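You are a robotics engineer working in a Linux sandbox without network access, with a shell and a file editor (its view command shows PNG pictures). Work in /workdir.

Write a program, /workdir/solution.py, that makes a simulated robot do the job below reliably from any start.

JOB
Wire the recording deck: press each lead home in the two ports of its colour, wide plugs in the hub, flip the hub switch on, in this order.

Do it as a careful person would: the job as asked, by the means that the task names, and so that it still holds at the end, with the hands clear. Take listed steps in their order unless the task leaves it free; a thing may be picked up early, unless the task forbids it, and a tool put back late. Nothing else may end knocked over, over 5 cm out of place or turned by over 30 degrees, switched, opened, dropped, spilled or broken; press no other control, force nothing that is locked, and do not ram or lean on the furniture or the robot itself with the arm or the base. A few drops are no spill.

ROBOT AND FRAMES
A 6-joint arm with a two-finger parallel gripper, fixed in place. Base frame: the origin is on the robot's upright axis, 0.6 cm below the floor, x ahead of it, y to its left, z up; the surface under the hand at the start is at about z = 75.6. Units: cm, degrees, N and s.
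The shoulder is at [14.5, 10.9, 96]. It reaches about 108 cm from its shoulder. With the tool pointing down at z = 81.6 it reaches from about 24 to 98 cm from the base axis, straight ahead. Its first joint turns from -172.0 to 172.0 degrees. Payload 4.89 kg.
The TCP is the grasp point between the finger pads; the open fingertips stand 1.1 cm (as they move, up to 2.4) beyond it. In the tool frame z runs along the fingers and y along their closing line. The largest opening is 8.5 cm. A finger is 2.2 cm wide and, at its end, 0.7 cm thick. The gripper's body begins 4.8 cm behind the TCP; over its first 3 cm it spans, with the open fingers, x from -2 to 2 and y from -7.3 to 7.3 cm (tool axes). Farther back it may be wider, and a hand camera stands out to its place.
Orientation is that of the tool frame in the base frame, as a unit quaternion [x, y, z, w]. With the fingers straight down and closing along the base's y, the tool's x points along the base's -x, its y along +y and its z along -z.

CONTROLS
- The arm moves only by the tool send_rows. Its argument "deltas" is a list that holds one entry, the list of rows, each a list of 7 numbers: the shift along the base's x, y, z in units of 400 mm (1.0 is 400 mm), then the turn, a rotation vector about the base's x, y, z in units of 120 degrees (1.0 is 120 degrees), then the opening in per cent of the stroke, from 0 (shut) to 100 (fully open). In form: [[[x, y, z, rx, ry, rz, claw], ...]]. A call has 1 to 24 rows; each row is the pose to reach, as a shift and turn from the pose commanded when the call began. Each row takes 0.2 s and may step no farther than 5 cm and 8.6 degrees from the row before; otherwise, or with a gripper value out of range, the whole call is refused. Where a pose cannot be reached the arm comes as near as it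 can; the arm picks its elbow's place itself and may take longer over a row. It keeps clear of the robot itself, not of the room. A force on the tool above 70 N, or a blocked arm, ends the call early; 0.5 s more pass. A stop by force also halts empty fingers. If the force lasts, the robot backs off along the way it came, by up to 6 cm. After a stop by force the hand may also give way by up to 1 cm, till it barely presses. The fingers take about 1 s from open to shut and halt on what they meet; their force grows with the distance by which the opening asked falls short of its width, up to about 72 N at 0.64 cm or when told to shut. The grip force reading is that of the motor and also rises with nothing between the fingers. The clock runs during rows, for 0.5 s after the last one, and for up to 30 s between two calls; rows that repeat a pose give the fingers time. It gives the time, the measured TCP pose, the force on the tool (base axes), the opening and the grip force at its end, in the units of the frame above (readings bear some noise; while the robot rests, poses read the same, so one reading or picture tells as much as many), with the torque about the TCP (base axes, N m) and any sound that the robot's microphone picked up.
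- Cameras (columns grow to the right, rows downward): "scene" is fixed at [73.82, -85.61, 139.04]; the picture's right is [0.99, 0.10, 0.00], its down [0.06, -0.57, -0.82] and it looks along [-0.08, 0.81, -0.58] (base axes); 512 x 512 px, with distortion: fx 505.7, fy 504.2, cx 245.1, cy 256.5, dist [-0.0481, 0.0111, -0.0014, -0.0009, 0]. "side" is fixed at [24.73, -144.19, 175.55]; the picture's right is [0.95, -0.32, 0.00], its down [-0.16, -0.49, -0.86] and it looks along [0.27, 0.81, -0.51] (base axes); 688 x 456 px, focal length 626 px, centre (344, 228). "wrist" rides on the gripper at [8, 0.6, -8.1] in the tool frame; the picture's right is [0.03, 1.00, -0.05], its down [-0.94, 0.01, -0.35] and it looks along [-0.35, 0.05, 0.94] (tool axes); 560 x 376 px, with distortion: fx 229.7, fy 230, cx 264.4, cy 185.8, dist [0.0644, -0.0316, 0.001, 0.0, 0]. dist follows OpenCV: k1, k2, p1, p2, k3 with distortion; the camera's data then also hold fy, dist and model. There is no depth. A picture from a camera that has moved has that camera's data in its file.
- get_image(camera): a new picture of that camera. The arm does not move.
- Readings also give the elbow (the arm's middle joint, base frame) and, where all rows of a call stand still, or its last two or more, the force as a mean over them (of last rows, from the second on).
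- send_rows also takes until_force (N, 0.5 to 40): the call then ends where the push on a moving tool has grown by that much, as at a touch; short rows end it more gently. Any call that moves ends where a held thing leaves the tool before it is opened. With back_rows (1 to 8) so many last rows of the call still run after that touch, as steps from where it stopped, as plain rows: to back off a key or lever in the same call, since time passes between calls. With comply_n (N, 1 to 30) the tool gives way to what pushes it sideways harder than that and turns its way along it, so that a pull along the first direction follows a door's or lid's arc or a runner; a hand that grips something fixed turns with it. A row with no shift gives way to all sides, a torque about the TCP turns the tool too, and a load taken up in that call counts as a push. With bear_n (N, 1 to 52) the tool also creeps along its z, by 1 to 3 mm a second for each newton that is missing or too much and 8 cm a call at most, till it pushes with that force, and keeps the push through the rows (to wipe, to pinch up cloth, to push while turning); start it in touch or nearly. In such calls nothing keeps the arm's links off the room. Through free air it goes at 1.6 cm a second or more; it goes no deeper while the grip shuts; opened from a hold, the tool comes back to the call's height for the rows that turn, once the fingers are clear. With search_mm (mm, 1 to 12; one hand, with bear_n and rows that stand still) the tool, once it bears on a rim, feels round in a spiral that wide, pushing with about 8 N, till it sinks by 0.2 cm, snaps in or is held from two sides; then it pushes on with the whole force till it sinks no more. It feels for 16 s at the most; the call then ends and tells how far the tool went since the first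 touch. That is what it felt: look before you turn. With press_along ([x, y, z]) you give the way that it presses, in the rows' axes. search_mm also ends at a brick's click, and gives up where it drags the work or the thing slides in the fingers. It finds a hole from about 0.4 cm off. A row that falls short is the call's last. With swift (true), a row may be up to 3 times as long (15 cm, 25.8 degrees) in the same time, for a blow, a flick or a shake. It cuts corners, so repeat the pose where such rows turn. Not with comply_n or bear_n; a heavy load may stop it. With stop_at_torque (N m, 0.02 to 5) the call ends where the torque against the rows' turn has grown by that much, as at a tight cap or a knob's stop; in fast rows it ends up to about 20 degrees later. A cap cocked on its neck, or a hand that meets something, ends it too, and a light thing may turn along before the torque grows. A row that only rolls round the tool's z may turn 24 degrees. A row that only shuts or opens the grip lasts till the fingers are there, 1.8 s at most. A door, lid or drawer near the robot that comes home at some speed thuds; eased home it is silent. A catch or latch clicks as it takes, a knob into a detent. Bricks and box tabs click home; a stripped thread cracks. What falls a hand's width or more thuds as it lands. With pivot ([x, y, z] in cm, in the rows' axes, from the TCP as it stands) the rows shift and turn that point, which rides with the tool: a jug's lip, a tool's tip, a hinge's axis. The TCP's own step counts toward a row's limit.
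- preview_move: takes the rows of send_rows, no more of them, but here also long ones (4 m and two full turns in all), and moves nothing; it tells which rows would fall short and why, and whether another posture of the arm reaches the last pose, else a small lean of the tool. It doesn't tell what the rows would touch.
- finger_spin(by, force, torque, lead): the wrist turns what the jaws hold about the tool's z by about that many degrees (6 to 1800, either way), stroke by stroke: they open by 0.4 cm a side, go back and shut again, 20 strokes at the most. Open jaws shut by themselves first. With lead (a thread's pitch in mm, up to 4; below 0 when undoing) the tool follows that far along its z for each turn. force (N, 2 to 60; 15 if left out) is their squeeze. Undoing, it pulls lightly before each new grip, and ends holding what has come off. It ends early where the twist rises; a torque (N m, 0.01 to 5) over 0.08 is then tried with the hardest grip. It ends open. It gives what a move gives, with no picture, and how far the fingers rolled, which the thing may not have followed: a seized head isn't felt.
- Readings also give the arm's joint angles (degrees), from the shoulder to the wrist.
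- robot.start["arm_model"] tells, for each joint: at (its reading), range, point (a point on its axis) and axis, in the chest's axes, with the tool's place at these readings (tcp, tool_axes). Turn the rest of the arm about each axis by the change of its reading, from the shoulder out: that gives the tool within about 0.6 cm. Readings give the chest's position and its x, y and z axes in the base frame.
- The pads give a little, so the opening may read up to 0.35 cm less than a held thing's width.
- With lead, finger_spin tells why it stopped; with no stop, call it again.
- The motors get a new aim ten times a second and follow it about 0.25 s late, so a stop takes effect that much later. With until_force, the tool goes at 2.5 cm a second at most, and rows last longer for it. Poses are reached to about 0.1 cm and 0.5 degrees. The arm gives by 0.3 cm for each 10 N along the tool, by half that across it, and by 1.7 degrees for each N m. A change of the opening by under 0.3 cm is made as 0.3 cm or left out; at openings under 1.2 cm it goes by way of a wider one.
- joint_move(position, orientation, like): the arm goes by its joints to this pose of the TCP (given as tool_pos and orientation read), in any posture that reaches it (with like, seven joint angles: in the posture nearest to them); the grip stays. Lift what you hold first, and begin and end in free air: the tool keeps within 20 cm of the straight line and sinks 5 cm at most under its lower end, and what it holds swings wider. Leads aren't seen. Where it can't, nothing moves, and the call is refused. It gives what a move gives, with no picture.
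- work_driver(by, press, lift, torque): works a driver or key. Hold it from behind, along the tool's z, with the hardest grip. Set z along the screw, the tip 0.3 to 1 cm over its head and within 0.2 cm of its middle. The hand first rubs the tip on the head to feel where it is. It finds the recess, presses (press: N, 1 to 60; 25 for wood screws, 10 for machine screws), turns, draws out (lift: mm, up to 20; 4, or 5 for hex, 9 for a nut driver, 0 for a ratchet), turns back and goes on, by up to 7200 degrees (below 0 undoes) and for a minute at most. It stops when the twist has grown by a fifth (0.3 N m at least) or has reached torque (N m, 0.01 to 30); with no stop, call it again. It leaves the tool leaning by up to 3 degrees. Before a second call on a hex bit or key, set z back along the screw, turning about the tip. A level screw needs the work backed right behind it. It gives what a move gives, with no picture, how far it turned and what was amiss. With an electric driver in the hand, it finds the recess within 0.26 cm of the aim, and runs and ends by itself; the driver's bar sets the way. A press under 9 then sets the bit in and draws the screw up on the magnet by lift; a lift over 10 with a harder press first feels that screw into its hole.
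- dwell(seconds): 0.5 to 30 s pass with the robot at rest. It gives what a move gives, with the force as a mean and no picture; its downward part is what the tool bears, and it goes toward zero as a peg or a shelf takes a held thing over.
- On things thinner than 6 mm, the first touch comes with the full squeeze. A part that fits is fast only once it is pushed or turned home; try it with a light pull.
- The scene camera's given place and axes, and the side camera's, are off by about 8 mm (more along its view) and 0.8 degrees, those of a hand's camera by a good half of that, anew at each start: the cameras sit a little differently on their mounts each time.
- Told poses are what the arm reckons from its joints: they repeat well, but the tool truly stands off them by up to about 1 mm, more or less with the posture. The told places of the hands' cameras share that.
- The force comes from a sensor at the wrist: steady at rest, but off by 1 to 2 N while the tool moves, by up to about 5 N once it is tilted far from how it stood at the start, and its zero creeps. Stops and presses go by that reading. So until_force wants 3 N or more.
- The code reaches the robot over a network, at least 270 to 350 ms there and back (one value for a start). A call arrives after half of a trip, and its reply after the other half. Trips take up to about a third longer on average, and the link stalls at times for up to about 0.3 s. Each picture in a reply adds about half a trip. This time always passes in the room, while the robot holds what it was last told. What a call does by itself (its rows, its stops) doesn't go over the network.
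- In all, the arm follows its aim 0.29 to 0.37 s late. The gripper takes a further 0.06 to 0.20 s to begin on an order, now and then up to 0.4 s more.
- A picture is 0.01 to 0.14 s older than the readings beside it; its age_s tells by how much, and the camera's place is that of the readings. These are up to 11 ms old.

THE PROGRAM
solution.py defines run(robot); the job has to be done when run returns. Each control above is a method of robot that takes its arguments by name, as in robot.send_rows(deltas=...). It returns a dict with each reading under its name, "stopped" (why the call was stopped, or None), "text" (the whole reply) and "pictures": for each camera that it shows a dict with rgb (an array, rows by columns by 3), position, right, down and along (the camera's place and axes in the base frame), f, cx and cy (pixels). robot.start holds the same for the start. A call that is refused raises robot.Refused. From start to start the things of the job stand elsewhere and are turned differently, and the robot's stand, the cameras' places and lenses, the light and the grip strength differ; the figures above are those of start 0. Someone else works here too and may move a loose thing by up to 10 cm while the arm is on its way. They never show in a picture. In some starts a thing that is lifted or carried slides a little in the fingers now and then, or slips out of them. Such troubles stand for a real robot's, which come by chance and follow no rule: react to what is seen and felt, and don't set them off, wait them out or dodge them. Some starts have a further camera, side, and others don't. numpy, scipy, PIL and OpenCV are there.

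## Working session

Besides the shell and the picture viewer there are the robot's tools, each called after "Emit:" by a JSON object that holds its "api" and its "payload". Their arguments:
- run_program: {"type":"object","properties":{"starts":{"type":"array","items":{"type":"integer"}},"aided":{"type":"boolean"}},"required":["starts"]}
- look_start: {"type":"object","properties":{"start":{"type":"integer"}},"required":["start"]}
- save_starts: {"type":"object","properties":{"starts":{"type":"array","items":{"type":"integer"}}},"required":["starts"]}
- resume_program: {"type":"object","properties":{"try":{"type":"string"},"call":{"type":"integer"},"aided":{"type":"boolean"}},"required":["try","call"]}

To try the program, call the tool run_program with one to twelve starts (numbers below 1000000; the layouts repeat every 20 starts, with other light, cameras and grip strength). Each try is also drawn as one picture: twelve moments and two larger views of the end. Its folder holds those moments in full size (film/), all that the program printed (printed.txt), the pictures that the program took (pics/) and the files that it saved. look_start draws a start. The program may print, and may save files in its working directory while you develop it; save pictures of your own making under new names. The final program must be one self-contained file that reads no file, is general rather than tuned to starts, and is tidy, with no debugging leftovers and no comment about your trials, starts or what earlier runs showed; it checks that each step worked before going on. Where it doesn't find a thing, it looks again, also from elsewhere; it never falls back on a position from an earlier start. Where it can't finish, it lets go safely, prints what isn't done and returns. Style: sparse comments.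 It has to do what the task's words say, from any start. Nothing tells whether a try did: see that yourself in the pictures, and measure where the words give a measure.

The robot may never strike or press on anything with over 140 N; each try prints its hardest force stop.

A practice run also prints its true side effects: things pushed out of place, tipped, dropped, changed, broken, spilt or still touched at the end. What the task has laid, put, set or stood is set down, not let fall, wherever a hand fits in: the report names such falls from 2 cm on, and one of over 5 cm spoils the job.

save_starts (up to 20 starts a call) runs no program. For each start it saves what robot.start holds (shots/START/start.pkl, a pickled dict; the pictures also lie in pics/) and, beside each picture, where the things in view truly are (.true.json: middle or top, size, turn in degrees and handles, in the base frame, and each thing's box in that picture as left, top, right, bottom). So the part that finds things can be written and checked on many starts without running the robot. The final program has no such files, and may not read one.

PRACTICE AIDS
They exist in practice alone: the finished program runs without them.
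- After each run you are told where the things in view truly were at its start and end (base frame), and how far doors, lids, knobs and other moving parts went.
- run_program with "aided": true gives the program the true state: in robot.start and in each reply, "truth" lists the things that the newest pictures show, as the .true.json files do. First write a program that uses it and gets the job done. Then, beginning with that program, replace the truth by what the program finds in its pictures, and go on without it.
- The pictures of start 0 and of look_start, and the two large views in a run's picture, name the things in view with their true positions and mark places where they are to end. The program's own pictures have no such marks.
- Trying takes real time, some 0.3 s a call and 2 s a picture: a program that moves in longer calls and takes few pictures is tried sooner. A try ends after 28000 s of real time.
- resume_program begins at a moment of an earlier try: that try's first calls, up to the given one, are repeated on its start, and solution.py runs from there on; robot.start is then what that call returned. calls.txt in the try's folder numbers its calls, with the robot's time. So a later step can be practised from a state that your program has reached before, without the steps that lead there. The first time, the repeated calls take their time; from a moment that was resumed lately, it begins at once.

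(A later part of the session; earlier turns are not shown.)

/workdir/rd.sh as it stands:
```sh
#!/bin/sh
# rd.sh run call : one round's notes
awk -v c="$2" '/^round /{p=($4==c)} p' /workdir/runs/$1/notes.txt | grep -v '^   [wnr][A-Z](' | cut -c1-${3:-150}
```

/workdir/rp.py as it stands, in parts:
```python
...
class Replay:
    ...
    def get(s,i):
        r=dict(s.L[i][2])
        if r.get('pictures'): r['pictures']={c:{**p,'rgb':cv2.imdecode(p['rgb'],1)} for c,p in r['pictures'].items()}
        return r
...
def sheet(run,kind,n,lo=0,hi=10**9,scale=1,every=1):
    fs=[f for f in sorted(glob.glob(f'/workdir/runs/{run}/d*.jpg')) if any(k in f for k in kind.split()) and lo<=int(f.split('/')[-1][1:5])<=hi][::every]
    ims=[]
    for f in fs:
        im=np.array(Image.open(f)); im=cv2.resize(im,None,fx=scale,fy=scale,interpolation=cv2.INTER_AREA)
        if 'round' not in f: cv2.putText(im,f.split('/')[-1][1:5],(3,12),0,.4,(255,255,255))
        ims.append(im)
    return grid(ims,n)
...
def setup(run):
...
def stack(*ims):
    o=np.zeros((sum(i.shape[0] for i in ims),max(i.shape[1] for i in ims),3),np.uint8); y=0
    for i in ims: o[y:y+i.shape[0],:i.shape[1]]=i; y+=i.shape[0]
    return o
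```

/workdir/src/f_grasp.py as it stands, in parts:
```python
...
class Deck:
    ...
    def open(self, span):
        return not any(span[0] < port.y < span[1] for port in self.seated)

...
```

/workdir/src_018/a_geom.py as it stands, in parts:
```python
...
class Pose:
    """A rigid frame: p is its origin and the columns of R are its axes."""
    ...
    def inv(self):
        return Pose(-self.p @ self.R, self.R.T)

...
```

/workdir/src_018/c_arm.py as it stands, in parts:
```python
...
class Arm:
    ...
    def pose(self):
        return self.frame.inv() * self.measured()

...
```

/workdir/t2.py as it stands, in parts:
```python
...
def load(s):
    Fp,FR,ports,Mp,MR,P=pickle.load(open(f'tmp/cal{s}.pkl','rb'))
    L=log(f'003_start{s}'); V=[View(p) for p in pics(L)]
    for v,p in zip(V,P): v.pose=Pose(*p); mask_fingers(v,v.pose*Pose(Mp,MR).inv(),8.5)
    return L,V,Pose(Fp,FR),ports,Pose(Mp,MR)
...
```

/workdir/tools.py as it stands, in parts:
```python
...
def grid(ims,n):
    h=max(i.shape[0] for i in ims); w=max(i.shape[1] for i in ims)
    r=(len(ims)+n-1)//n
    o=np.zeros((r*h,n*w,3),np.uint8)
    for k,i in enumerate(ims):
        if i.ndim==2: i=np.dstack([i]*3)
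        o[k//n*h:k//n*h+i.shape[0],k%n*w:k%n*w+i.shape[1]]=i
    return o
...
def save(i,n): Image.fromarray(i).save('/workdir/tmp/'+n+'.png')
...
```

View /workdir/tmp/a.png

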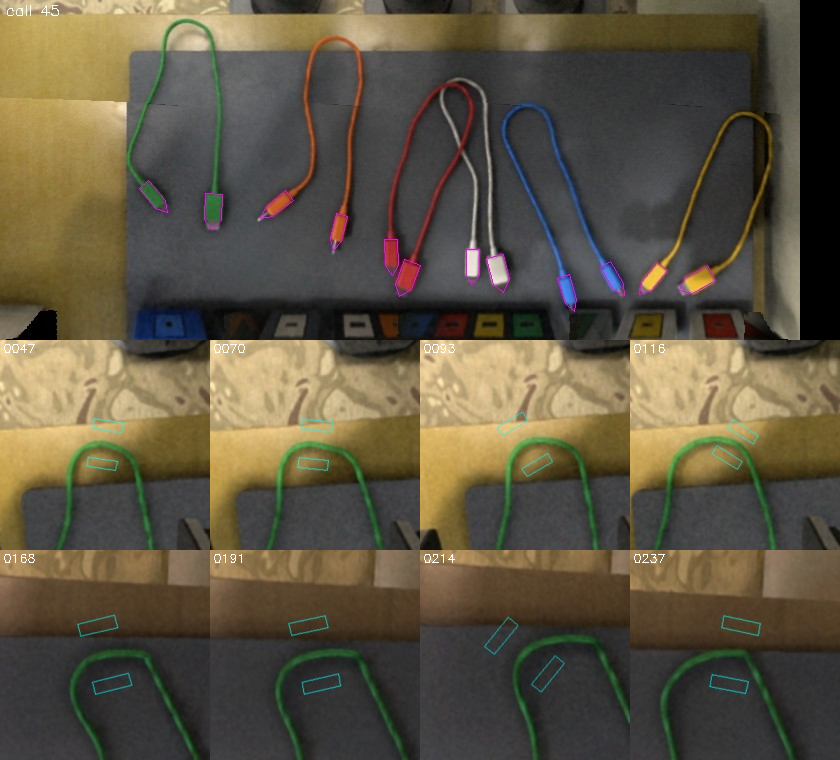

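```bash
cd /workdir && cat > t17.py <<'E'
from rp import *
for run in sys.argv[1:]:
    R,arm,deck,view,rounds=setup(run); L=R.L; C=pickle.load(open(f'runs/{run}/cal.pkl','rb'))
    print(run)
    for i in range(46,len(L)):
        n,kw,r=L[i]
        if n!='send_rows' or 'opening' not in L[i-1][2]: continue
        d=np.array(kw['deltas'][0])
        if abs(d[:,:6]).max()<1e-6 and d[0,6]<2 and L[i-1][2]['opening']>1.2 and r['opening']<0.6:
            _,p,Rm,_=[f for f in C['frames'] if f[0]<=i][-1]; arm.frame=Pose(p,Rm); arm.reply=r
            tip=arm.pose((0,0,2.41))
            if tip[2]<0.7: print('  ',i,tip,'gap',L[i-1][2]['opening'],r['opening'],r['gripper_force'],'Fz',L[i-1][2]['force'][2],r['force'][2])
E
python t17.py 026_start7 026_start0 026_start3
```

```text
026_start7
   51 [-29.06 -25.04  -0.87] gap 2.08 0.0 84.0 Fz 0.9 0.8
   74 [-29.12 -25.35  -0.86] gap 2.08 0.0 86.8 Fz 1.0 1.3
   97 [-28.95 -26.74  -0.89] gap 2.76 0.0 86.7 Fz 0.9 0.9
   120 [-28.99 -23.54  -0.93] gap 1.52 0.0 75.6 Fz 0.7 0.7
   143 [-30.11 -26.17  -0.89] gap 2.76 0.0 85.2 Fz 0.4 0.5
   166 [-30.05 -26.68  -0.95] gap 2.84 0.0 87.9 Fz 0.8 0.7
   189 [-29.95 -23.55  -0.92] gap 2.8 0.0 81.4 Fz 0.8 0.9
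   212 [-30.29 -24.46  -0.91] gap 2.8 0.04 96.5 Fz 0.7 0.7
   235 [-28.94 -22.04  -0.91] gap 2.76 0.04 96.6 Fz 0.8 0.8
   258 [-30.89 -24.9   -0.97] gap 2.76 0.0 85.0 Fz 0.6 0.6
   281 [-20.33   8.2    0.02] gap 2.76 0.2 96.7 Fz 0.8 2.3
   312 [-26.58  -8.96  -0.06] gap 2.84 0.2 96.7 Fz 0.8 1.9
   343 [-22.62   3.3    0.3 ] gap 1.52 0.0 68.7 Fz 1.9 0.8
   558 [-19.78  30.99   0.34] gap 2.08 0.08 96.6 Fz 0.4 -0.4
   581 [-19.75  29.41   0.36] gap 2.84 0.04 96.6 Fz -0.3 1.2
   604 [-19.08  28.44   0.38] gap 2.84 0.12 97.2 Fz -0.1 0.1
   628 [-17.29  27.17   0.05] gap 2.8 0.16 96.5 Fz 0.7 0.7
   746 [-17.51 -13.24   0.17] gap 1.52 0.04 96.4 Fz 1.7 0.5
   769 [-20.26 -11.41   0.29] gap 1.44 0.0 91.2 Fz 1.7 2.6
   792 [-20.28 -11.83   0.08] gap 2.8 0.24 96.3 Fz 0.2 0.6
   818 [-19.97 -13.15   0.16] gap 2.84 0.28 96.5 Fz 1.6 0.5
   844 [-19.09 -13.89  -0.02] gap 2.08 0.24 96.7 Fz -0.2 0.0
026_start0
   51 [-22.87 -32.5    0.01] gap 2.84 0.2 71.5 Fz -0.4 1.1
   82 [-24.12  10.28   0.01] gap 2.8 0.24 72.3 Fz 0.2 1.1
   113 [-22.8  -11.06   0.02] gap 2.8 0.24 71.9 Fz 0.1 0.8
   144 [-20.04   2.06  -0.02] gap 2.76 0.2 72.0 Fz 0.0 0.2
   172 [-25.18  20.26  -0.  ] gap 2.84 0.12 72.4 Fz 0.9 1.1
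   195 [-25.28  20.22  -0.  ] gap 2.8 0.08 71.9 Fz -0.2 0.4
   218 [-24.54  18.55   0.01] gap 2.76 0.04 71.7 Fz 0.0 -0.1
   241 [-25.95  21.79  -0.01] gap 2.84 0.16 71.9 Fz -0.2 0.5
   337 [-19.32  32.66   0.63] gap 2.84 0.16 71.9 Fz -0.1 -0.2
   460 [-19.39  -0.29   0.03] gap 2.84 0.24 72.0 Fz 0.6 1.3
   607 [-26.74 -20.57   0.01] gap 2.84 0.24 72.0 Fz -0.1 0.2
   638 [-13.4   -9.24  -0.01] gap 2.8 0.16 72.2 Fz -0.5 0.2
   711 [-23.93 -16.96  -0.01] gap 2.88 0.24 71.4 Fz -0.3 0.1
   804 [-11.06 -12.27   0.01] gap 2.84 0.08 71.7 Fz -0.2 -0.2
   827 [-10.43  -9.63   0.04] gap 1.52 0.08 71.8 Fz 0.0 -0.3
   850 [-10.48 -12.38   0.  ] gap 2.04 0.08 72.0 Fz 0.7 -0.3
   873 [ -9.64 -12.08   0.02] gap 1.52 0.08 65.8 Fz 1.0 1.7
026_start3
   51 [-22.05 -32.14   0.04] gap 2.83 0.25 71.6 Fz 0.6 1.7
   80 [-20.34  13.79   0.01] gap 2.83 0.25 71.5 Fz 0.4 0.5
   111 [-23.73 -12.94   0.04] gap 2.83 0.25 71.6 Fz 0.6 3.1
   142 [-21.54   6.54   0.04] gap 2.8 0.25 71.7 Fz 0.5 1.8
   173 [-22.52  26.89  -0.  ] gap 2.83 0.25 71.7 Fz 0.5 1.2
   271 [-19.11  32.41   0.59] gap 2.83 0.08 71.8 Fz -0.2 -0.3
   294 [-18.44  30.57   0.35] gap 2.8 0.17 71.8 Fz -0.3 -0.1
   390 [-24.14  -6.96   0.08] gap 2.77 0.25 71.7 Fz 0.5 1.6
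```

```bash
cd /workdir && for c in 589 611 633 658; do ./rd.sh 026_start14 $c; done; for c in 559 581 603; do ./rd.sh 026_start16 $c; done; python - <<'E'
from rp import *
save(stack(sheet('026_start14','round',2,520,590,.75),sheet('026_start14','grasp',6,527,690,0.67),sheet('026_start16','round',2,520,560,.75),sheet('026_start16','grasp',6,520,660,0.67)),'a')
E
```

```text
round 17 call 589 t 1271 seated 7 latched 7 slid 0.4
   seat green 14.5 [-0.2   0.01 -0.02] 0.72 [0.99 0.99 0.96]
  plan 1.1 B[-29,-24]2 O[-34,-6]1 R[-1,28]2
   round [ -6.   -33.2   -0.25] -46 score 0.81 grasp 0.5 cost 0.6
  -> round orange to -20.5
   close [-0.15  0.02 -0.  ] -2 0.56
   grasp cost 0.00 firm True body True gap 2.24 [-0.45 -0.    0.22] skew 0 lean 8 z -0.25 true [ 0.82 -0.11 -0.22] -178 tilt 80
   landed [-0.02 -0.    0.74] ['stopped in row 4: the force on the tool changed by as much a']
   FAILED
  shift [0. 0. 0.] [0. 0. 0.] 23 14
round 18 call 611 t 1310 seated 7 latched 7 slid 0.4
   seat green 14.5 [-0.14  0.03 -0.03] 0.75 [0.99 0.99 0.96]
  plan 1.1 B[-29,-24]2 O[-34,-6]1 R[-1,28]2
   round [ -6.03 -33.2   -0.25] -46 score 0.77 grasp 1.9 cost 2.5
  -> round orange to -20.5
   close [-0.03  0.05 -0.  ] 4 0.7
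   grasp cost 1.54 firm True body True gap 3.23 [-0.12 -0.06  0.11] skew 25 lean 2 z -0.25 true [ 0.71 -0.19 -0.22] 176 tilt 80
   landed [-0.06 -0.03  0.68] ['stopped in row 5: the force on the tool changed by as much a']
   FAILED
  shift [0. 0. 0.] [ 0.  0. -0.] 18 14
round 19 call 633 t 1351 seated 7 latched 7 slid 0.4
   seat green 14.5 [-0.19  0.01 -0.01] 0.71 [0.99 0.98 0.96]
  plan 1.1 B[-29,-24]2 O[-34,-6]1 R[-1,28]2
   round [ -5.96 -33.25  -0.25] -46 score 0.83 grasp 2.3 cost 3.4
  -> round orange to -20.5
   close [-0.2  -0.   -0.01] -3 0.7
   grasp cost 2.46 firm True body True gap 3.13 PART [0.5 1.1 1.2] [-0.73 -0.16  0.22] skew 25 lean 8 z -0.26 true [ 0.81 -0.08 -0.22] -178 tilt 80
   landed [ 0.05  0.04 -0.02] 
   landed [-0.02  0.06  0.67] ['stopped in row 5: the force on the tool changed by as much a']
   FAILED
  shift [0. 0. 0.] [ 0.  0. -0.] 20 13
round 20 call 658 t 1398 seated 7 latched 7 slid 0.4
   seat green 14.5 [-0.17  0.01 -0.04] 0.72 [0.98 0.99 0.96]
  plan 1.1 B[-29,-24]2 O[-34,-6]1 R[-1,28]2
   round [ -5.99 -33.24  -0.25] -46 score 0.78 grasp 2.6 cost 4.8
  -> round orange to -20.5
   close [-0.13  0.03 -0.  ] 1 0.79
   grasp cost 2.38 firm True body True gap 3.13 [-0.73 -0.16  0.22] skew 25 lean 8 z -0.25 true [ 0.76 -0.14 -0.22] 179 tilt 80
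   landed [-0.01 -0.02  0.67] ['stopped in row 5: the force on the tool changed by as much a']
   FAILED
  shift [0. 0. 0.] [0. 0. 0.] 22 16
round 16 call 559 t 1162 seated 9 latched 9 slid 0.0
   seat green 14.5 [-0.18  0.01 -0.03] 0.64 [0.99 0.98 0.98]
  plan 1.1 B[-32,-23]2 O[-33,-20]1
   round [ -5.11 -32.6   -0.25] -5 score 0.59 grasp 1.4 cost 1.7
  -> round orange to -5.1
   close [-0.29 -0.01 -0.  ] -2 0.77
   grasp cost 1.71 firm True body True gap 1.84 [-0.15 -0.2   0.22] skew 0 lean 8 z -0.25 true [ 0.14 -0.07 -0.26] 1 tilt 83
   landed [ 0.11 -0.02  0.7 ] ['stopped in row 5: the force on the tool changed by as much a']
   FAILED
  shift [0. 0. 0.] [ 0.  0. -0.] 28 18
round 17 call 581 t 1200 seated 9 latched 9 slid 0.0
   seat green 14.5 [-0.29  0.02 -0.01] 0.63 [0.98 0.97 0.96]
  plan 1.1 B[-31,-23]2 O[-33,-20]1
   round [ -5.28 -32.61  -0.25] -4 score 0.43 grasp 2.7 cost 4.3
  -> round orange to -5.1
   close [-0.01 -0.02 -0.  ] -2 0.8
   grasp cost 2.00 firm True body True gap 2.21 [-0.74 -0.29  0.22] skew 12 lean 8 z -0.25 true [ 0.02 -0.04 -0.26] 1 tilt 83
   landed [0.04 0.07 1.16] ['stopped in row 3: the force on the tool changed by as much a']
   FAILED
  shift [0. 0. 0.] [ 0.  0. -0.] 30 18
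round 18 call 603 t 1238 seated 9 latched 9 slid 0.0
   seat green 14.5 [-0.2   0.01 -0.03] 0.64 [0.99 0.98 0.97]
   seat red 27.5 [ 0.17  0.01 -0.03] 0.67 [0.99 0.99 0.5 ]
   seat yellow 21.0 [-0.14 -0.02 -0.02] 0.64 [0.99 0.99 0.99]
  plan 1.1 B[-31,-23]2 O[-33,-20]1
   round [ -5.15 -32.65  -0.25] -5 score 0.50 grasp 3.1 cost 4.4
  -> round orange to -5.1
   close [-0.21  0.01 -0.  ] -1 0.71
   grasp cost 2.82 firm True body True gap 2.21 [-0.74 -0.29  0.22] skew 12 lean 8 z -0.25 true [ 0.08 -0.03 -0.26] -1 tilt 83
   landed [ 0.   -0.    1.16] ['stopped in row 3: the force on the tool changed by as much a']
   FAILED
  shift [0. 0. 0.] [0. 0. 0.] 31 21
```

View /workdir/tmp/a.png

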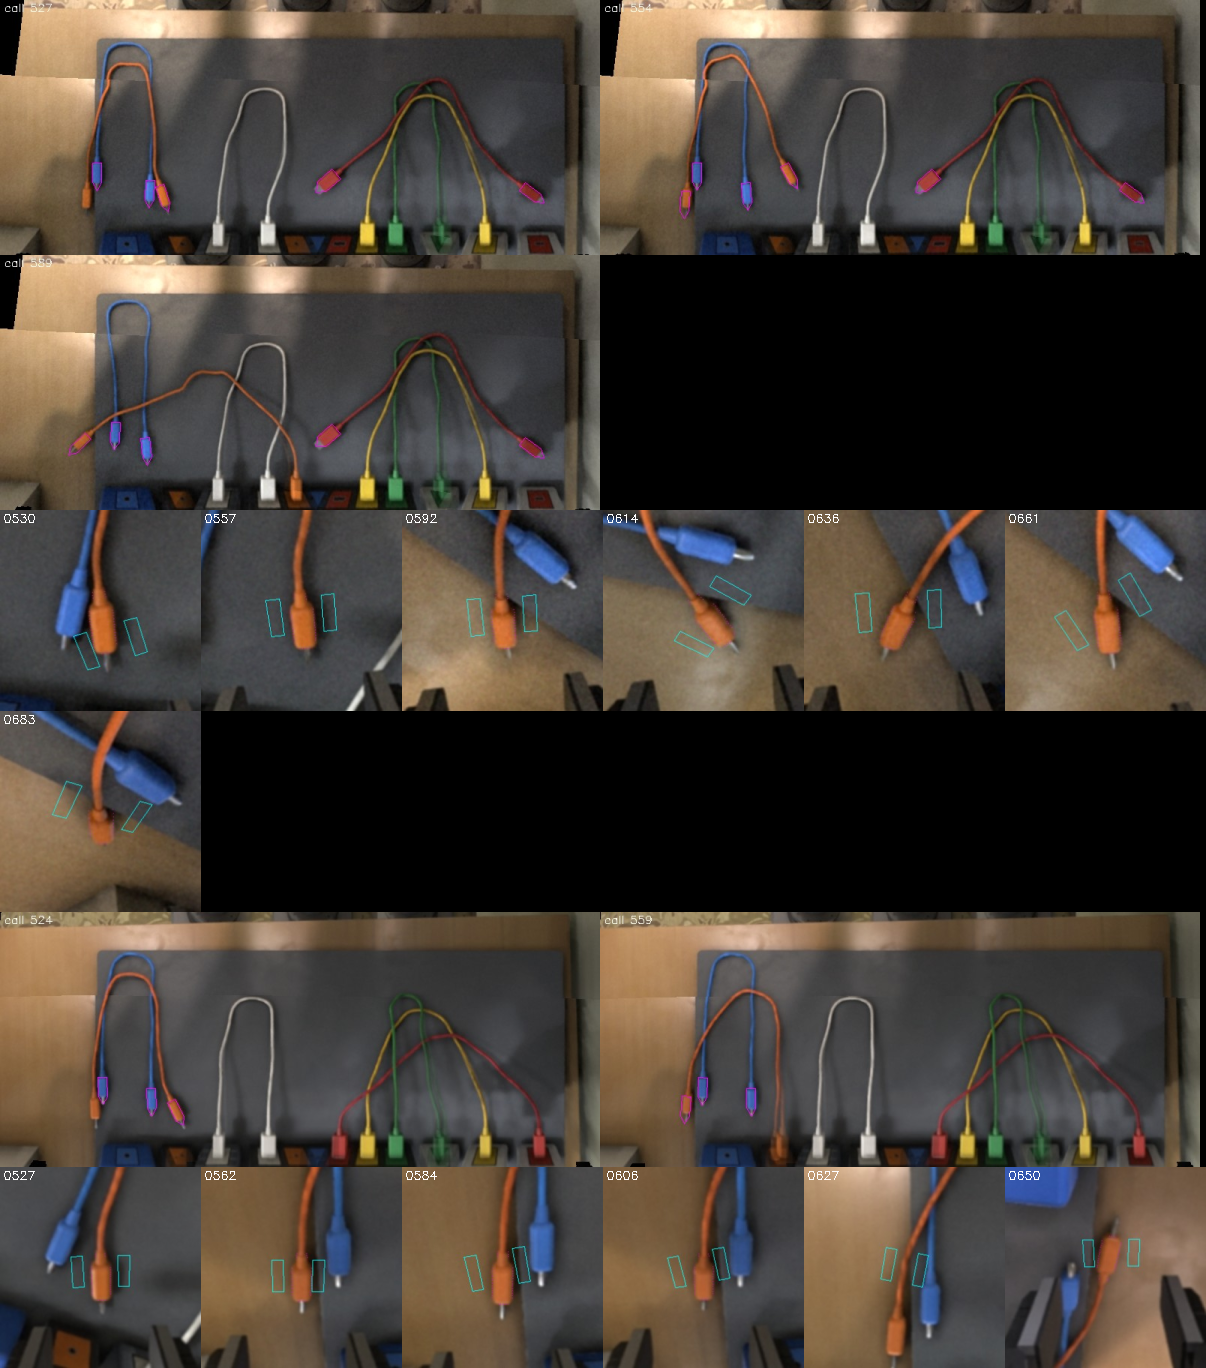

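```bash
cd /workdir && python - <<'E'
from rp import *
for s in (0,1,3,4,7,14,15,16):
    R,arm,deck,view,rounds=setup(f'026_start{s}'); view(45)
    T={t['name']:t for i in (0,45) for t in R.L[i][2]['truth']}
    if s==0: print(list(T))
    for n,t in T.items():
        if 'deck' in n: print(s,n,arm.frame.inv()(t.get('centre',t.get('top'))),t['size'],[k for k in t])
E
sed -n 20,75p src/e_plugs.py
```

```text
['red lead', 'wide red plug', 'narrow red plug', 'yellow lead', 'wide yellow plug', 'narrow yellow plug', 'green lead', 'wide green plug', 'narrow green plug', 'white lead', 'wide white plug', 'narrow white plug', 'orange lead', 'round orange plug', 'blue lead']


def seat(port):
    return Pose((-BODY_HALF - 0.05, port.y, PORT_Z))


def on_ground(points):
    """The points of the plate, or of the table beside it, that lie under these."""
    x, y, _ = np.moveaxis(points, -1, 0)
    beside = (abs(y) > DECK_SIZE[1] / 2 + 0.2) | (x < -FACE_FROM_MIDDLE - DECK_SIZE[0] / 2)
    return np.stack([x, y, -DECK_THICK * beside], -1)


def flat(pose):
    return Pose(on_ground(pose.p), rot("z", pose.yaw))


def ramp(values, low, high):
    return np.clip((values - low) / (high - low), 0, 1)


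def paint(view, points, mask=None):
    """Marks the convex outline of these points in a mask of the view's size."""
    mask = np.zeros(view.rgb.shape[:2], np.uint8) if mask is None else mask
    pixels = np.clip(view.project(points).reshape(-1, 2), -2000, 2000)
    return cv2.fillConvexPoly(mask, cv2.convexHull(np.round(pixels * 4).astype(np.int32)), 1, shift=2)


def background(image, size):
    small = np.clip(image * 50, 0, 255).astype(np.uint8)[::4, ::4]
    return cv2.resize(cv2.medianBlur(small, size), image.shape[1::-1]).astype(np.float32) / 50


def table_colour(view):
    rim = deck_outline(1.2) - (FACE_FROM_MIDDLE, 0, DECK_THICK)
    rim = rim[seen(view, rim)]
    return np.median(sample(view.balanced, view.project(rim)), 0) if len(rim) else np.ones(3)


def read_colours(view):
    """Adds to the view, for each colour, how surely (member) and strongly (tint) pixels show it."""
    hx, hy = DECK_SIZE[0] / 2 + FACE_FROM_MIDDLE - 1.5, DECK_SIZE[1] / 2 - 0.7
    plate = lattice(np.linspace(-hx, 0, 28), np.linspace(-hy, hy, 64), 0).reshape(-1, 3)
    plate = plate[(plate - view.pose.p) @ view.pose.R[:, 2] > 1]
    on_plate = paint(view, plate) > 0
    rgb = cv2.GaussianBlur(view.rgb, (0, 0), 0.6) + 1
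    bare = on_plate & (view.clear > 0)
    view.balanced = rgb = rgb / np.median(rgb[bare][::7], 0)
    hue = (cv2.cvtColor(rgb, cv2.COLOR_RGB2HSV)[..., 0] + 60) % 360 - 60
    high, low = rgb.max(-1), rgb.min(-1)
    vivid = (high - low) / np.sqrt(high + 0.1)

    shade = rgb / high[..., None]
    table = table_colour(view)
    around = background(np.where(on_plate[..., None], table, rgb), 11) + 0.01
    away = np.minimum(*(np.abs(shade - tone / tone.max(-1, keepdims=True)).max(-1) for tone in (table, around)))
```

```bash
cd /workdir && for c in 554 576 658 683; do ./rd.sh 026_start0 $c | grep -v "seat \|shift"; done; python - <<'E'
from rp import *
save(stack(sheet('026_start0','round',2,550,830,.7),sheet('026_start0','grasp',6,550,830,0.62)),'a')
E
```

```text
round 17 call 554 t 1217 seated 6 latched 6 slid 0.0
  plan 1.4 B[-32,-24]2 O[-33,-23]1 W[-21,-18]1
   narrow [ -7.22 -19.82   0.45] -12 score 0.41 grasp 0.1 cost 0.1
  -> narrow white to -14.5
   close [-0.14 -0.03 -0.  ] -5 0.38
   grasp cost 0.10 firm True body True gap 2.34 [-0.15  0.    0.22] skew 0 lean 8 z 0.45 true [-1.68  0.29  0.97] -157 tilt 102
   landed [-0.03 -0.02  0.79] ['stopped in row 5: the force on the tool changed by as much a']
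   FAILED
round 18 call 576 t 1257 seated 6 latched 6 slid 0.0
  plan 1.4 B[-32,-24]2 O[-33,-23]1 W[-22,-19]1
   narrow [ -7.48 -20.88   0.45] -19 score 0.47 grasp 0.6 cost 1.2
  -> narrow white to -14.5
   close [-0.14 -0.   -0.  ] -1 0.37
   grasp cost 1.96 firm True body True gap 3.27 PART [ 0.  -0.3  1. ] [-0.38 -0.15  0.22] skew 25 lean 8 z 0.45 true [-1.81  0.51  0.97] -155 tilt 102
   landed [0.01 0.04 0.09] 
   landed [-0.01  0.    0.98] ['stopped in row 3: the force on the tool changed by as much a']
   FAILED
round 21 call 658 t 1432 seated 6 latched 6 slid 0.0
  plan 1.1 B[-32,-24]2 O[-33,-23]1 W[-16,-11]1
   wide [ -6.63 -12.74   0.45] -9 score 0.56 grasp 1.2 cost 1.3
  -> wide white to -8.5
   close [ 0.01  0.02 -0.  ] 1 0.47
   grasp cost 1.25 firm True body True gap 2.74 PART [-0.1 -0.6  1. ] [-0.45  0.    0.22] skew 0 lean 8 z 0.45 true [ 0.15  0.06 -0.03] -179 tilt 90
   landed [-0.   -0.01  0.07] 
   landed [-0.05  0.01  1.01] ['stopped in row 3: the force on the tool changed by as much a']
   FAILED
round 22 call 683 t 1477 seated 6 latched 6 slid 0.0
  plan 1.1 B[-32,-24]2 O[-33,-23]1 W[-15,-9]1
   wide [ -6.54 -10.5    0.45] -10 score 0.54 grasp 0.7 cost 1.2
  -> wide white to -8.5
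   close [ 0.   -0.02 -0.  ] 1 0.5
   grasp cost 2.27 firm True body True gap 2.74 PART [-0.1 -0.6  0.6] [-0.45  0.    0.51] skew 0 lean 2 z 0.45 true [ 0.16  0.14 -0.03] -180 tilt 90
   landed [0.01 0.05 0.63] ['stopped in row 6: the force on the tool changed by as much a']
   FAILED
```

View /workdir/tmp/a.png

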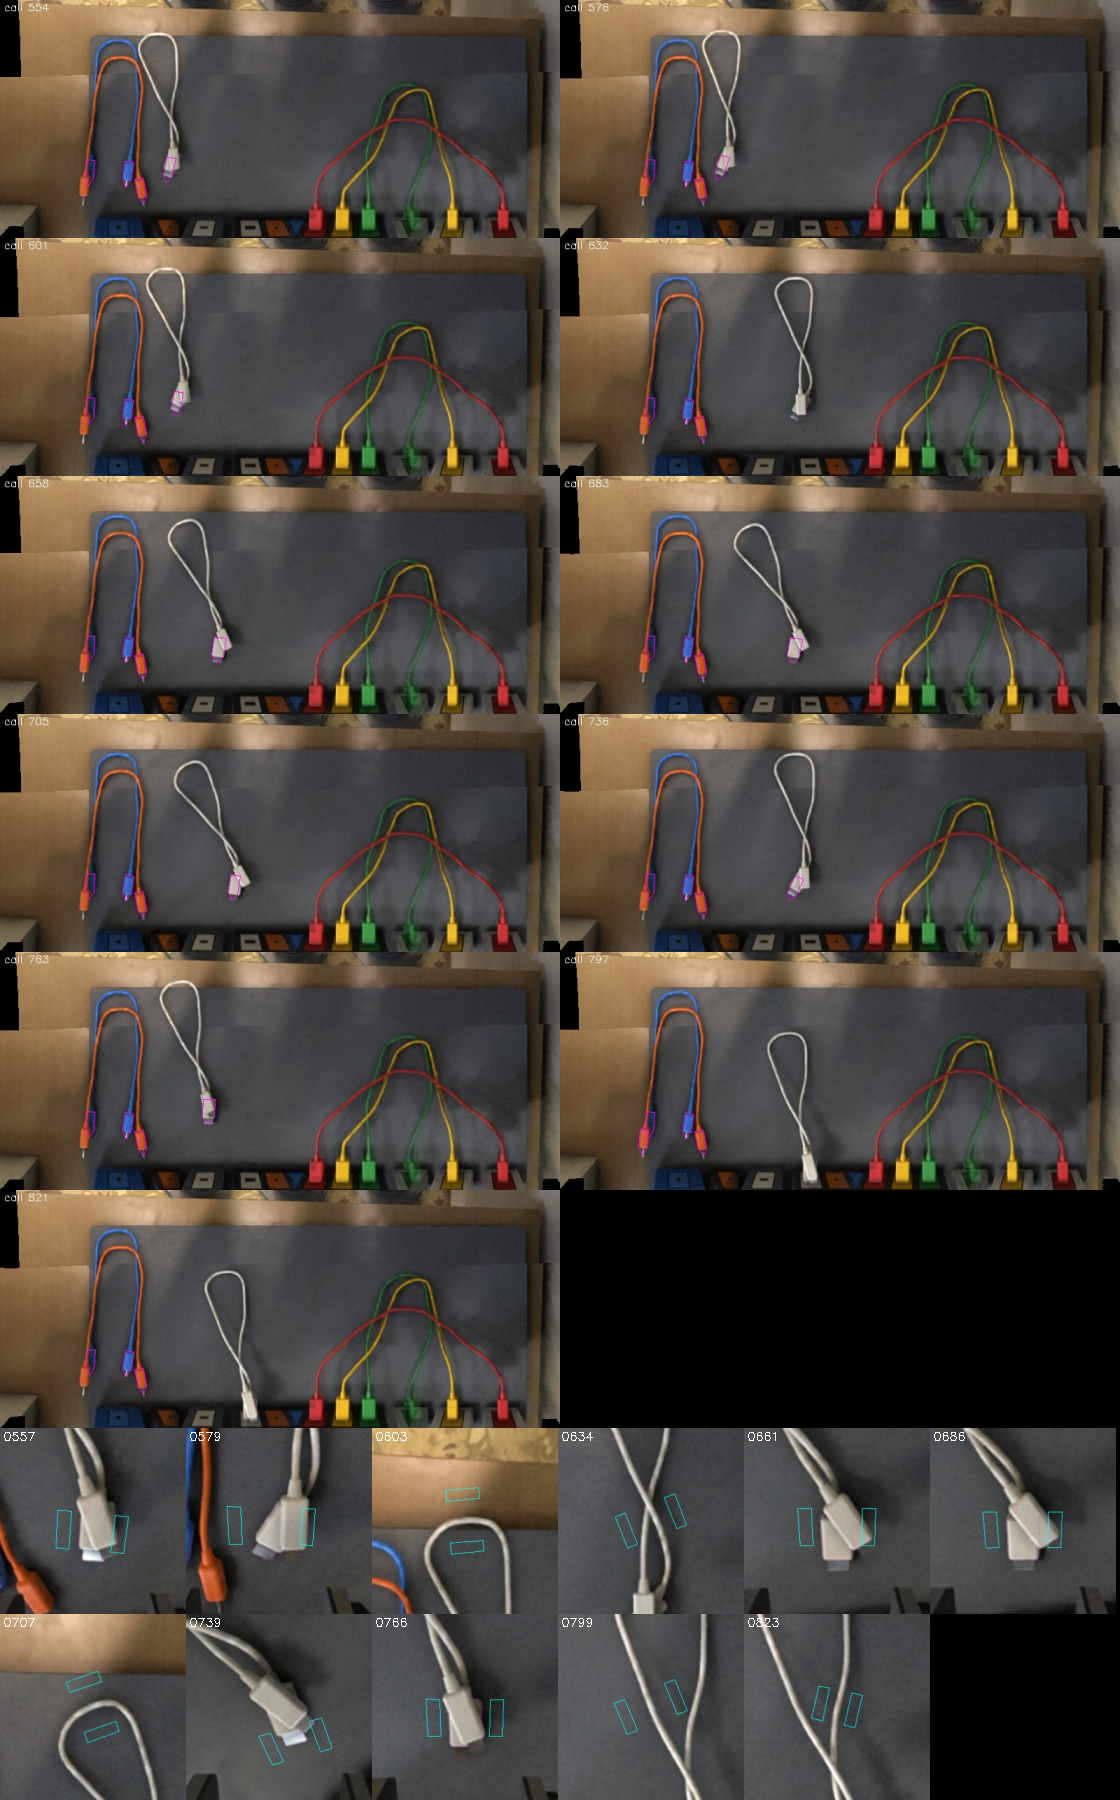

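```bash
cd /workdir && ./rd.sh 026_start0 138; ./rd.sh 026_start15 135;./rd.sh 026_start15 163; ./rd.sh 026_start7 360; python - <<'E'
from rp import *
save(stack(sheet('026_start0','round',2,138,170,.7),sheet('026_start15','round',2,135,200,.7),sheet('026_start7','round',2,360,400,.7),sheet('026_start7','round',2,786,900,.7),grid([sheet('026_start0','grasp',1,138,165,0.62),sheet('026_start7','grasp',1,360,380,0.62)],2)),'a')
E
```

```text
round 3 call 138 t 309 seated 0 latched 0 slid 0.0
  plan 3.8 B[-32,-24]2 G[20,26]2 O[-33,-23]1 R[-12,0]2 W[1,8]2>-22 Y[23,35]2
  -> move white [-25.5 -21.5]
   pinch 0.1 [-20.3   1.6] [-20.09   2.04   0.  ] 13 -77
   landed [ 0.05  0.01 -0.01] 
   shut 0.2 72.0 
   up 0.2 [-0.25 -0.26 -0.9 ] flip True 
   laid [0.01 0.1  0.08] 0.2 132.6 
  shift [0. 0. 0.] [ 0.  0. -0.] 19 19
round 3 call 135 t 299 seated 0 latched 0 slid 0.0
  plan 3.2 B[-31,-23]2 G[16,26]2 O[-34,-22]2 R[-4,3]2 W[2,10]2>-16 Y[20,28]2
  -> move white [-25.  -15.5]
   pinch 2.2 [-21.2   0.1] [-20.54  -0.21   0.  ] 53 -37
   landed [ 0.04 -0.05  0.  ] 
   shut 0.47 28.7 
   up 0.51 [-0.47 -0.55 -1.  ] flip True 
   laid [-0.01  0.01  0.04] 0.47 151.5 
  shift [0. 0. 0.] [ 0.  0. -0.] 23 23
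round 4 call 163 t 372 seated 0 latched 0 slid 0.0
  plan 6.0 B[-31,-23]2 G[16,26]2 O[-34,-22]2 R[-16,-7]2 W[-17,-10]2>-27 Y[20,28]2
  -> move white [-25.5 -23.5]
   pinch 2.2 [-24.6 -16.8] [-23.43 -17.87   0.  ] 58 -32
   landed [ 0.04  0.   -0.  ] 
   shut 0.47 27.5 
   up 0.47 [-0.39  0.14 -0.5 ] flip True ['stopped in row 1: the held thing left the tool; the commande']
   laid [15.51  0.02 15.62] 0.51 123.1 ['stopped in row 9: the held thing left the tool; the commande']
  shift [0. 0. 0.] [-0.  0. -0.] 25 25
round 13 call 360 t 736 seated 0 latched 0 slid 0.0
  plan 4.0 B[-29,-23]2 G[-21,-19]2 O[-28,-20]2 R[-6,2]2 W[2,7]2 Y[20,33]2
   narrow [-18.3  -34.56  -0.35] 31 score 0.72 grasp 0.0 cost 2.7
   wide [-14.62 -19.94   0.45] -17 score 0.82 grasp 0.9 cost 3.2
  -> narrow green to 14.5
   close [-0.28  0.05 -0.  ] -1 0.82
   grasp cost 0.00 firm True body True gap 2.34 [-0.45 -0.    0.22] skew -0 lean 8 z -0.35 true [ 0.16  0.   -0.52] 0 tilt 90
   landed [-0.03  0.08  0.04] 
   shut 1.32 96.8 
   carried [-0.41 -0.18  0.4 ] 0.0 ['heard: thud', 'stopped in row 6: the held thing left the tool; the commande']
   FAILED
  shift [0. 0. 0.] [ 0. -0. -0.] 20 20
```

View /workdir/tmp/a.png

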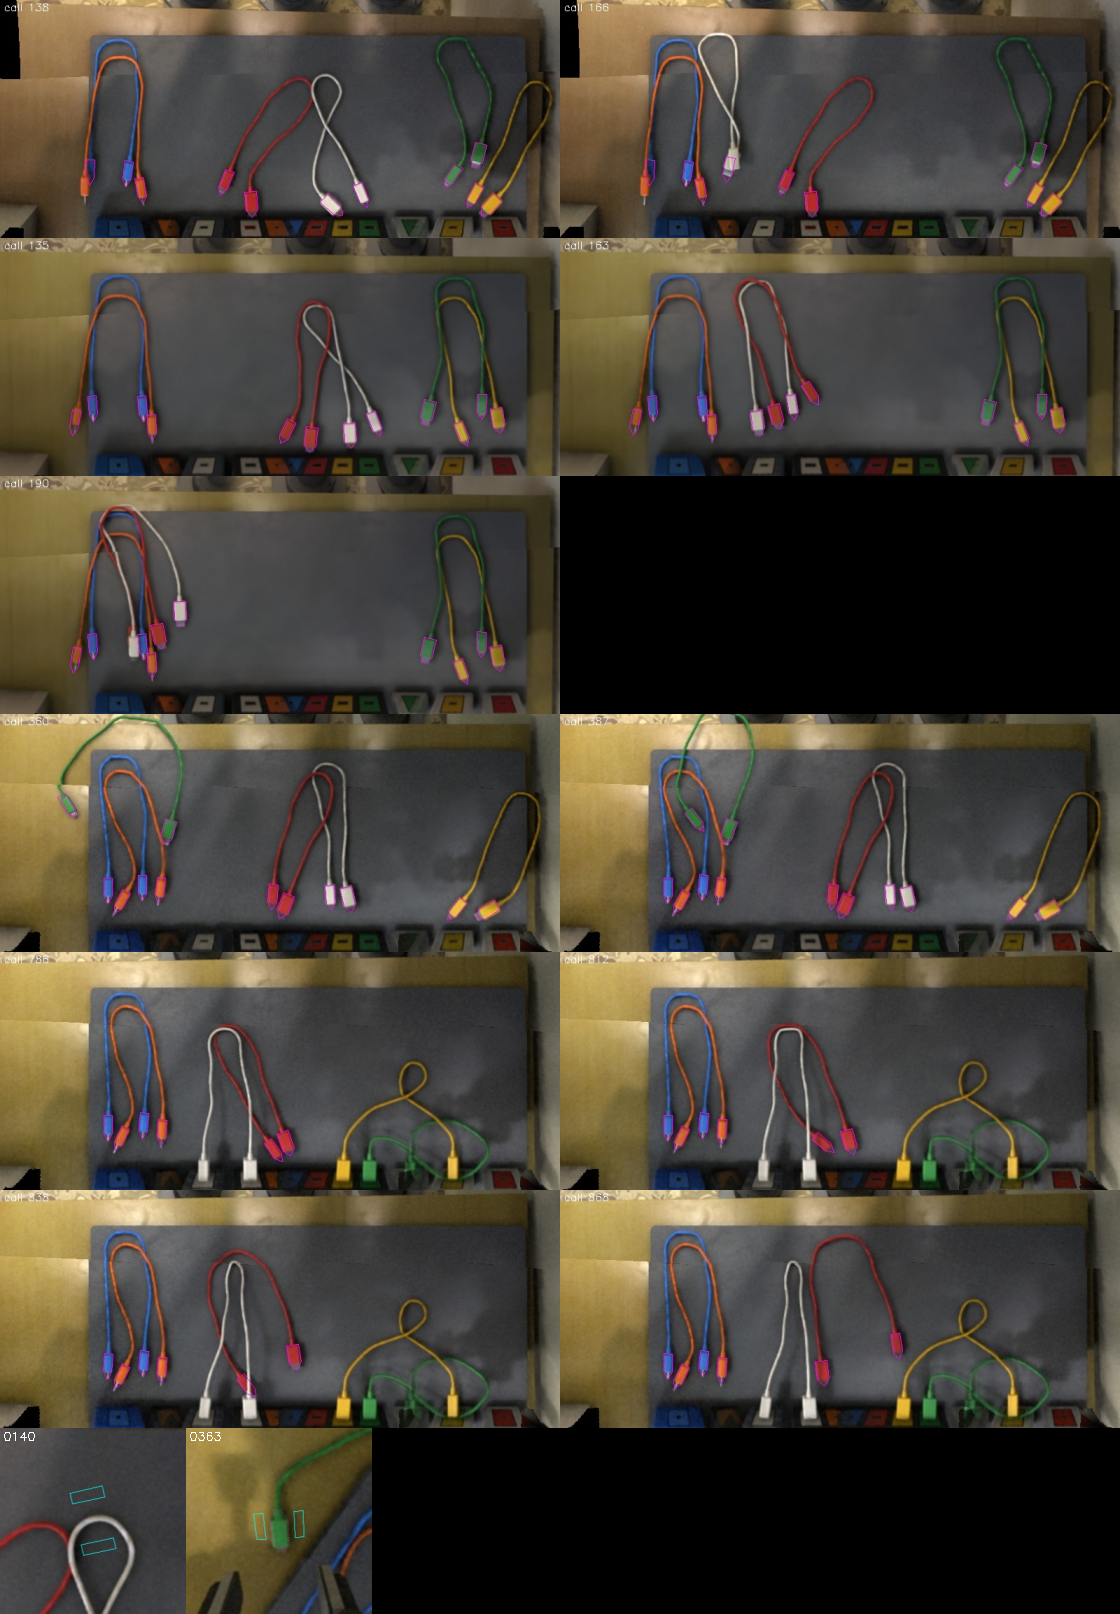

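```bash
cd /workdir && f(){ ./rd.sh $1 $2 130 | grep -v "seat \|shift\|plan\|lever -3\|lever -12\|lever 0\|score.*grasp\|close\|landed\|carried" | sed 's/  */ /g'; }; f 026_start1 419; f 026_start1 639; f 026_start4 196
```

```text
round 12 call 419 t 903 seated 5 latched 5 slid 0.0
 -> narrow red to 27.5
 grasp cost 0.01 firm True body True gap 2.24 [-0.45 0.05 0.22] skew -0 lean 8 z 0.45 true [-0.14 0.08 0.02] 180 tilt 89
 shut 1.32 27.9 
 held [ 0. 0.02 -0.01] pitch 2.1 score 0.66 kept 0.59 true [-0.14 0.03 0.04] 180 tilt 89
 -0.65 [-0.64 0.08 -0.04] [-1.28 0.03 -0.61] 1.27 
 -0.30 [-0.42 0.06 -0.06] [-5.07 0.57 0.57] 1.27 
 jab -0.58 [ 0.32 0.04 -0.07] [ 0.83 -1.11 2.2 ] 
 0.57 [ 0.34 0.03 -0.04] [-6.82 -0.89 0.92] 1.27 
 @back [-2.92 0.11 2.21] plug [-1.15 -0.11 2.26] yaw 6 tilt 3
 @down [-2.97 0.4 0.31] plug [-1.14 -0.21 1.86] yaw 7 tilt 16
 @touch [-2.42 0.33 0.19] plug [-1.09 0.2 1.76] yaw -1 tilt 20
 lever -6 [-2.45 0.22 0.11] [-15.44 -6. 26.32] P 24 
 lever -9 [-2.54 0.21 0.12] [-18.23 -4.64 28.13] P 27 
 @lifted [-2.73 0.31 0.85] plug [-1.19 0.19 2.06] yaw -0 tilt 11
 @touch [-2.44 0.35 0.25] plug [-1.08 0.1 1.86] yaw -0 tilt 17
 lever -6 [-2.45 0.31 -0.11] [-17.99 -3.64 36.58] P 27 
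 lever -9 [-2.51 0.32 -0.11] [-20.68 -2.98 38.59] P 33 
 @lifted [-2.82 0.23 0.95] plug [-1.38 0.06 2.36] yaw -0 tilt 2
 @touch [-2.76 0.37 0.3 ] plug [-1.39 0.16 1.96] yaw -0 tilt 9
 lever -6 [-2.76 0.38 0.16] [-17.99 0.38 41.75] P 20 
 lever -9 [-2.83 0.38 0.14] [-20.5 0.1 42.19] P 34 
 lever -15 [-3. 0.37 0.15] [-26.02 -1.52 44.07] P 41 
 @lifted [-2.95 0.22 0.85] plug [-1.67 0.03 2.76] yaw -0 tilt 22
 shut 0.64 11.7 
 FAILED
round 15 call 639 t 1359 seated 6 latched 6 slid 1.0
 -> wide white to -8.5
 grasp cost 0.00 firm True body True gap 2.74 [-0.45 0. 0.22] skew 0 lean 8 z 0.45 true [-0.09 0.11 0.03] 0 tilt 90
 shut 1.68 27.7 
 held [ 0.29 -0. -0. ] pitch 13.1 score 0.40 kept 0.29 true [-0.37 0.09 -0.03] 1 tilt 90
 -0.85 [-0.87 -0.03 -0.04] [-1.61 0.99 -0.45] 1.68 
 -0.50 [-0.55 0. -0.06] [-0.65 0.63 -0.06] 1.68 
 -0.15 [-0.48 -0.01 -0.08] [-11.28 -0.14 -1.25] 1.68 
 jab -0.72 [-0.05 -0.01 -0.38] [-6.91 0.9 -1.6 ] 
 0.43 [-0.03 -0. -0.34] [-13.77 0.24 -5.42] 1.68 
 0.71 [ 0.26 0.02 -0.36] [-13.44 0.63 -4.05] 1.68 
 @back [-3.04 -0.04 2.15] plug [-2.62 0.18 0.48] yaw -9 tilt 0
 @down [-2.99 -0.05 0.02] plug [-2.62 0.18 0.48] yaw -9 tilt 0
 @touch [-2.21 0.04 0.12] plug [-1.69 0.01 0.58] yaw -7 tilt 0
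 lever -6 [-2.19 0.01 0.05] [-12.02 2.65 28.03] P 11 
 lever -9 [-2.21 0. 0.03] [-13.72 3.43 29.23] P 15 
 @lifted [-2.46 0.01 0.68] plug [-2.1 0.05 1.28] yaw -1 tilt 10
 @touch [-2.07 -0.03 0.14] plug [-1.69 0.01 0.78] yaw -1 tilt 10
 lever -6 [-2.05 -0.04 0.03] [-16.55 1.96 43.15] P 12 
 lever -9 [-2.04 -0.04 0.03] [-17.7 2.54 43.42] P 13 
 @lifted [-2.25 -0.04 0.66] plug [-2. 0.07 1.48] yaw 0 tilt 18
 @touch [-1.82 0.02 0.18] plug [-1.6 0.13 0.98] yaw 0 tilt 18
 lever -6 [-1.83 -0.04 0.04] [-19.6 2.47 45.28] P 20 
 lever -9 [-1.8 -0.04 0.04] [-18.91 3.46 45.81] P 14 
 @lifted [-1.97 -0.05 0.58] plug [-1.9 0.08 1.58] yaw 0 tilt 25
 shut 1.68 22.2 
 FAILED
round 5 call 196 t 448 seated 0 latched 0 slid 0.0
 -> narrow green to 14.5
 grasp cost 0.00 firm True body True gap 2.34 [-0.45 0. 0.22] skew 0 lean 8 z 0.45 true [-0.06 0.07 -0.04] 179 tilt 90
 shut 1.31 28.5 
 held [ 0.01 0.02 -0. ] pitch 0.8 score 0.64 kept 0.61 true [-0.05 -0.07 -0.03] 179 tilt 90
 -0.65 [-0.67 0. -0.02] [-1.3 0.7 -1.1] 1.31 
 -0.30 [-0.5 0.03 0. ] [-6.91 -0.19 0.33] 1.31 
 jab -0.72 [ 0.08 0.01 -0.05] [-0.19 0.05 3. ] 
 0.43 [ 0.2 0.02 -0.02] [-5.82 -0.15 2.04] 1.27 
 @back [-3.14 0.01 2.26] plug [-2.39 0.06 0.41] yaw -14 tilt 0
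 @down [-3.16 0.01 -0.09] plug [-2.39 0.06 0.41] yaw -14 tilt 0
 @touch [-2.11 -0.02 0.07] plug [-1.32 -0.22 0.42] yaw -11 tilt -1
 lever -6 [-2.11 -0.01 -0.05] [-9.03 -2.39 26.56] P 4 
 lever -9 [-2.12 -0.02 -0.03] [-9.54 -2.65 27.55] P 2 
 @lifted [-2.44 0. 0.62] plug [-1.69 -0.02 1.21] yaw -4 tilt 10
 @touch [-1.99 0.03 0.01] plug [-1.27 -0.03 0.61] yaw -4 tilt 10
 lever -6 [-1.99 0.03 -0.04] [-14.02 -2.9 37.96] P 2 
 lever -9 [-2. 0.05 -0.02] [-13.34 -1.26 39.02] P 4 
 @lifted [-2.21 0.01 0.63] plug [-1.59 -0.05 1.41] yaw -1 tilt 17
 @touch [-1.83 0.03 0.15] plug [-1.15 0.04 0.91] yaw -1 tilt 17
 lever -6 [-1.8 0.06 -0.03] [-13.78 -0.59 42.67] P 2 
 lever -9 [-1.81 0.04 -0.05] [-13.53 -1.13 43.41] P 3 
 @lifted [-2.04 0.03 0.53] plug [-1.47 0.02 1.41] yaw -1 tilt 20
 shut 1.31 28.9 
 FAILED
```

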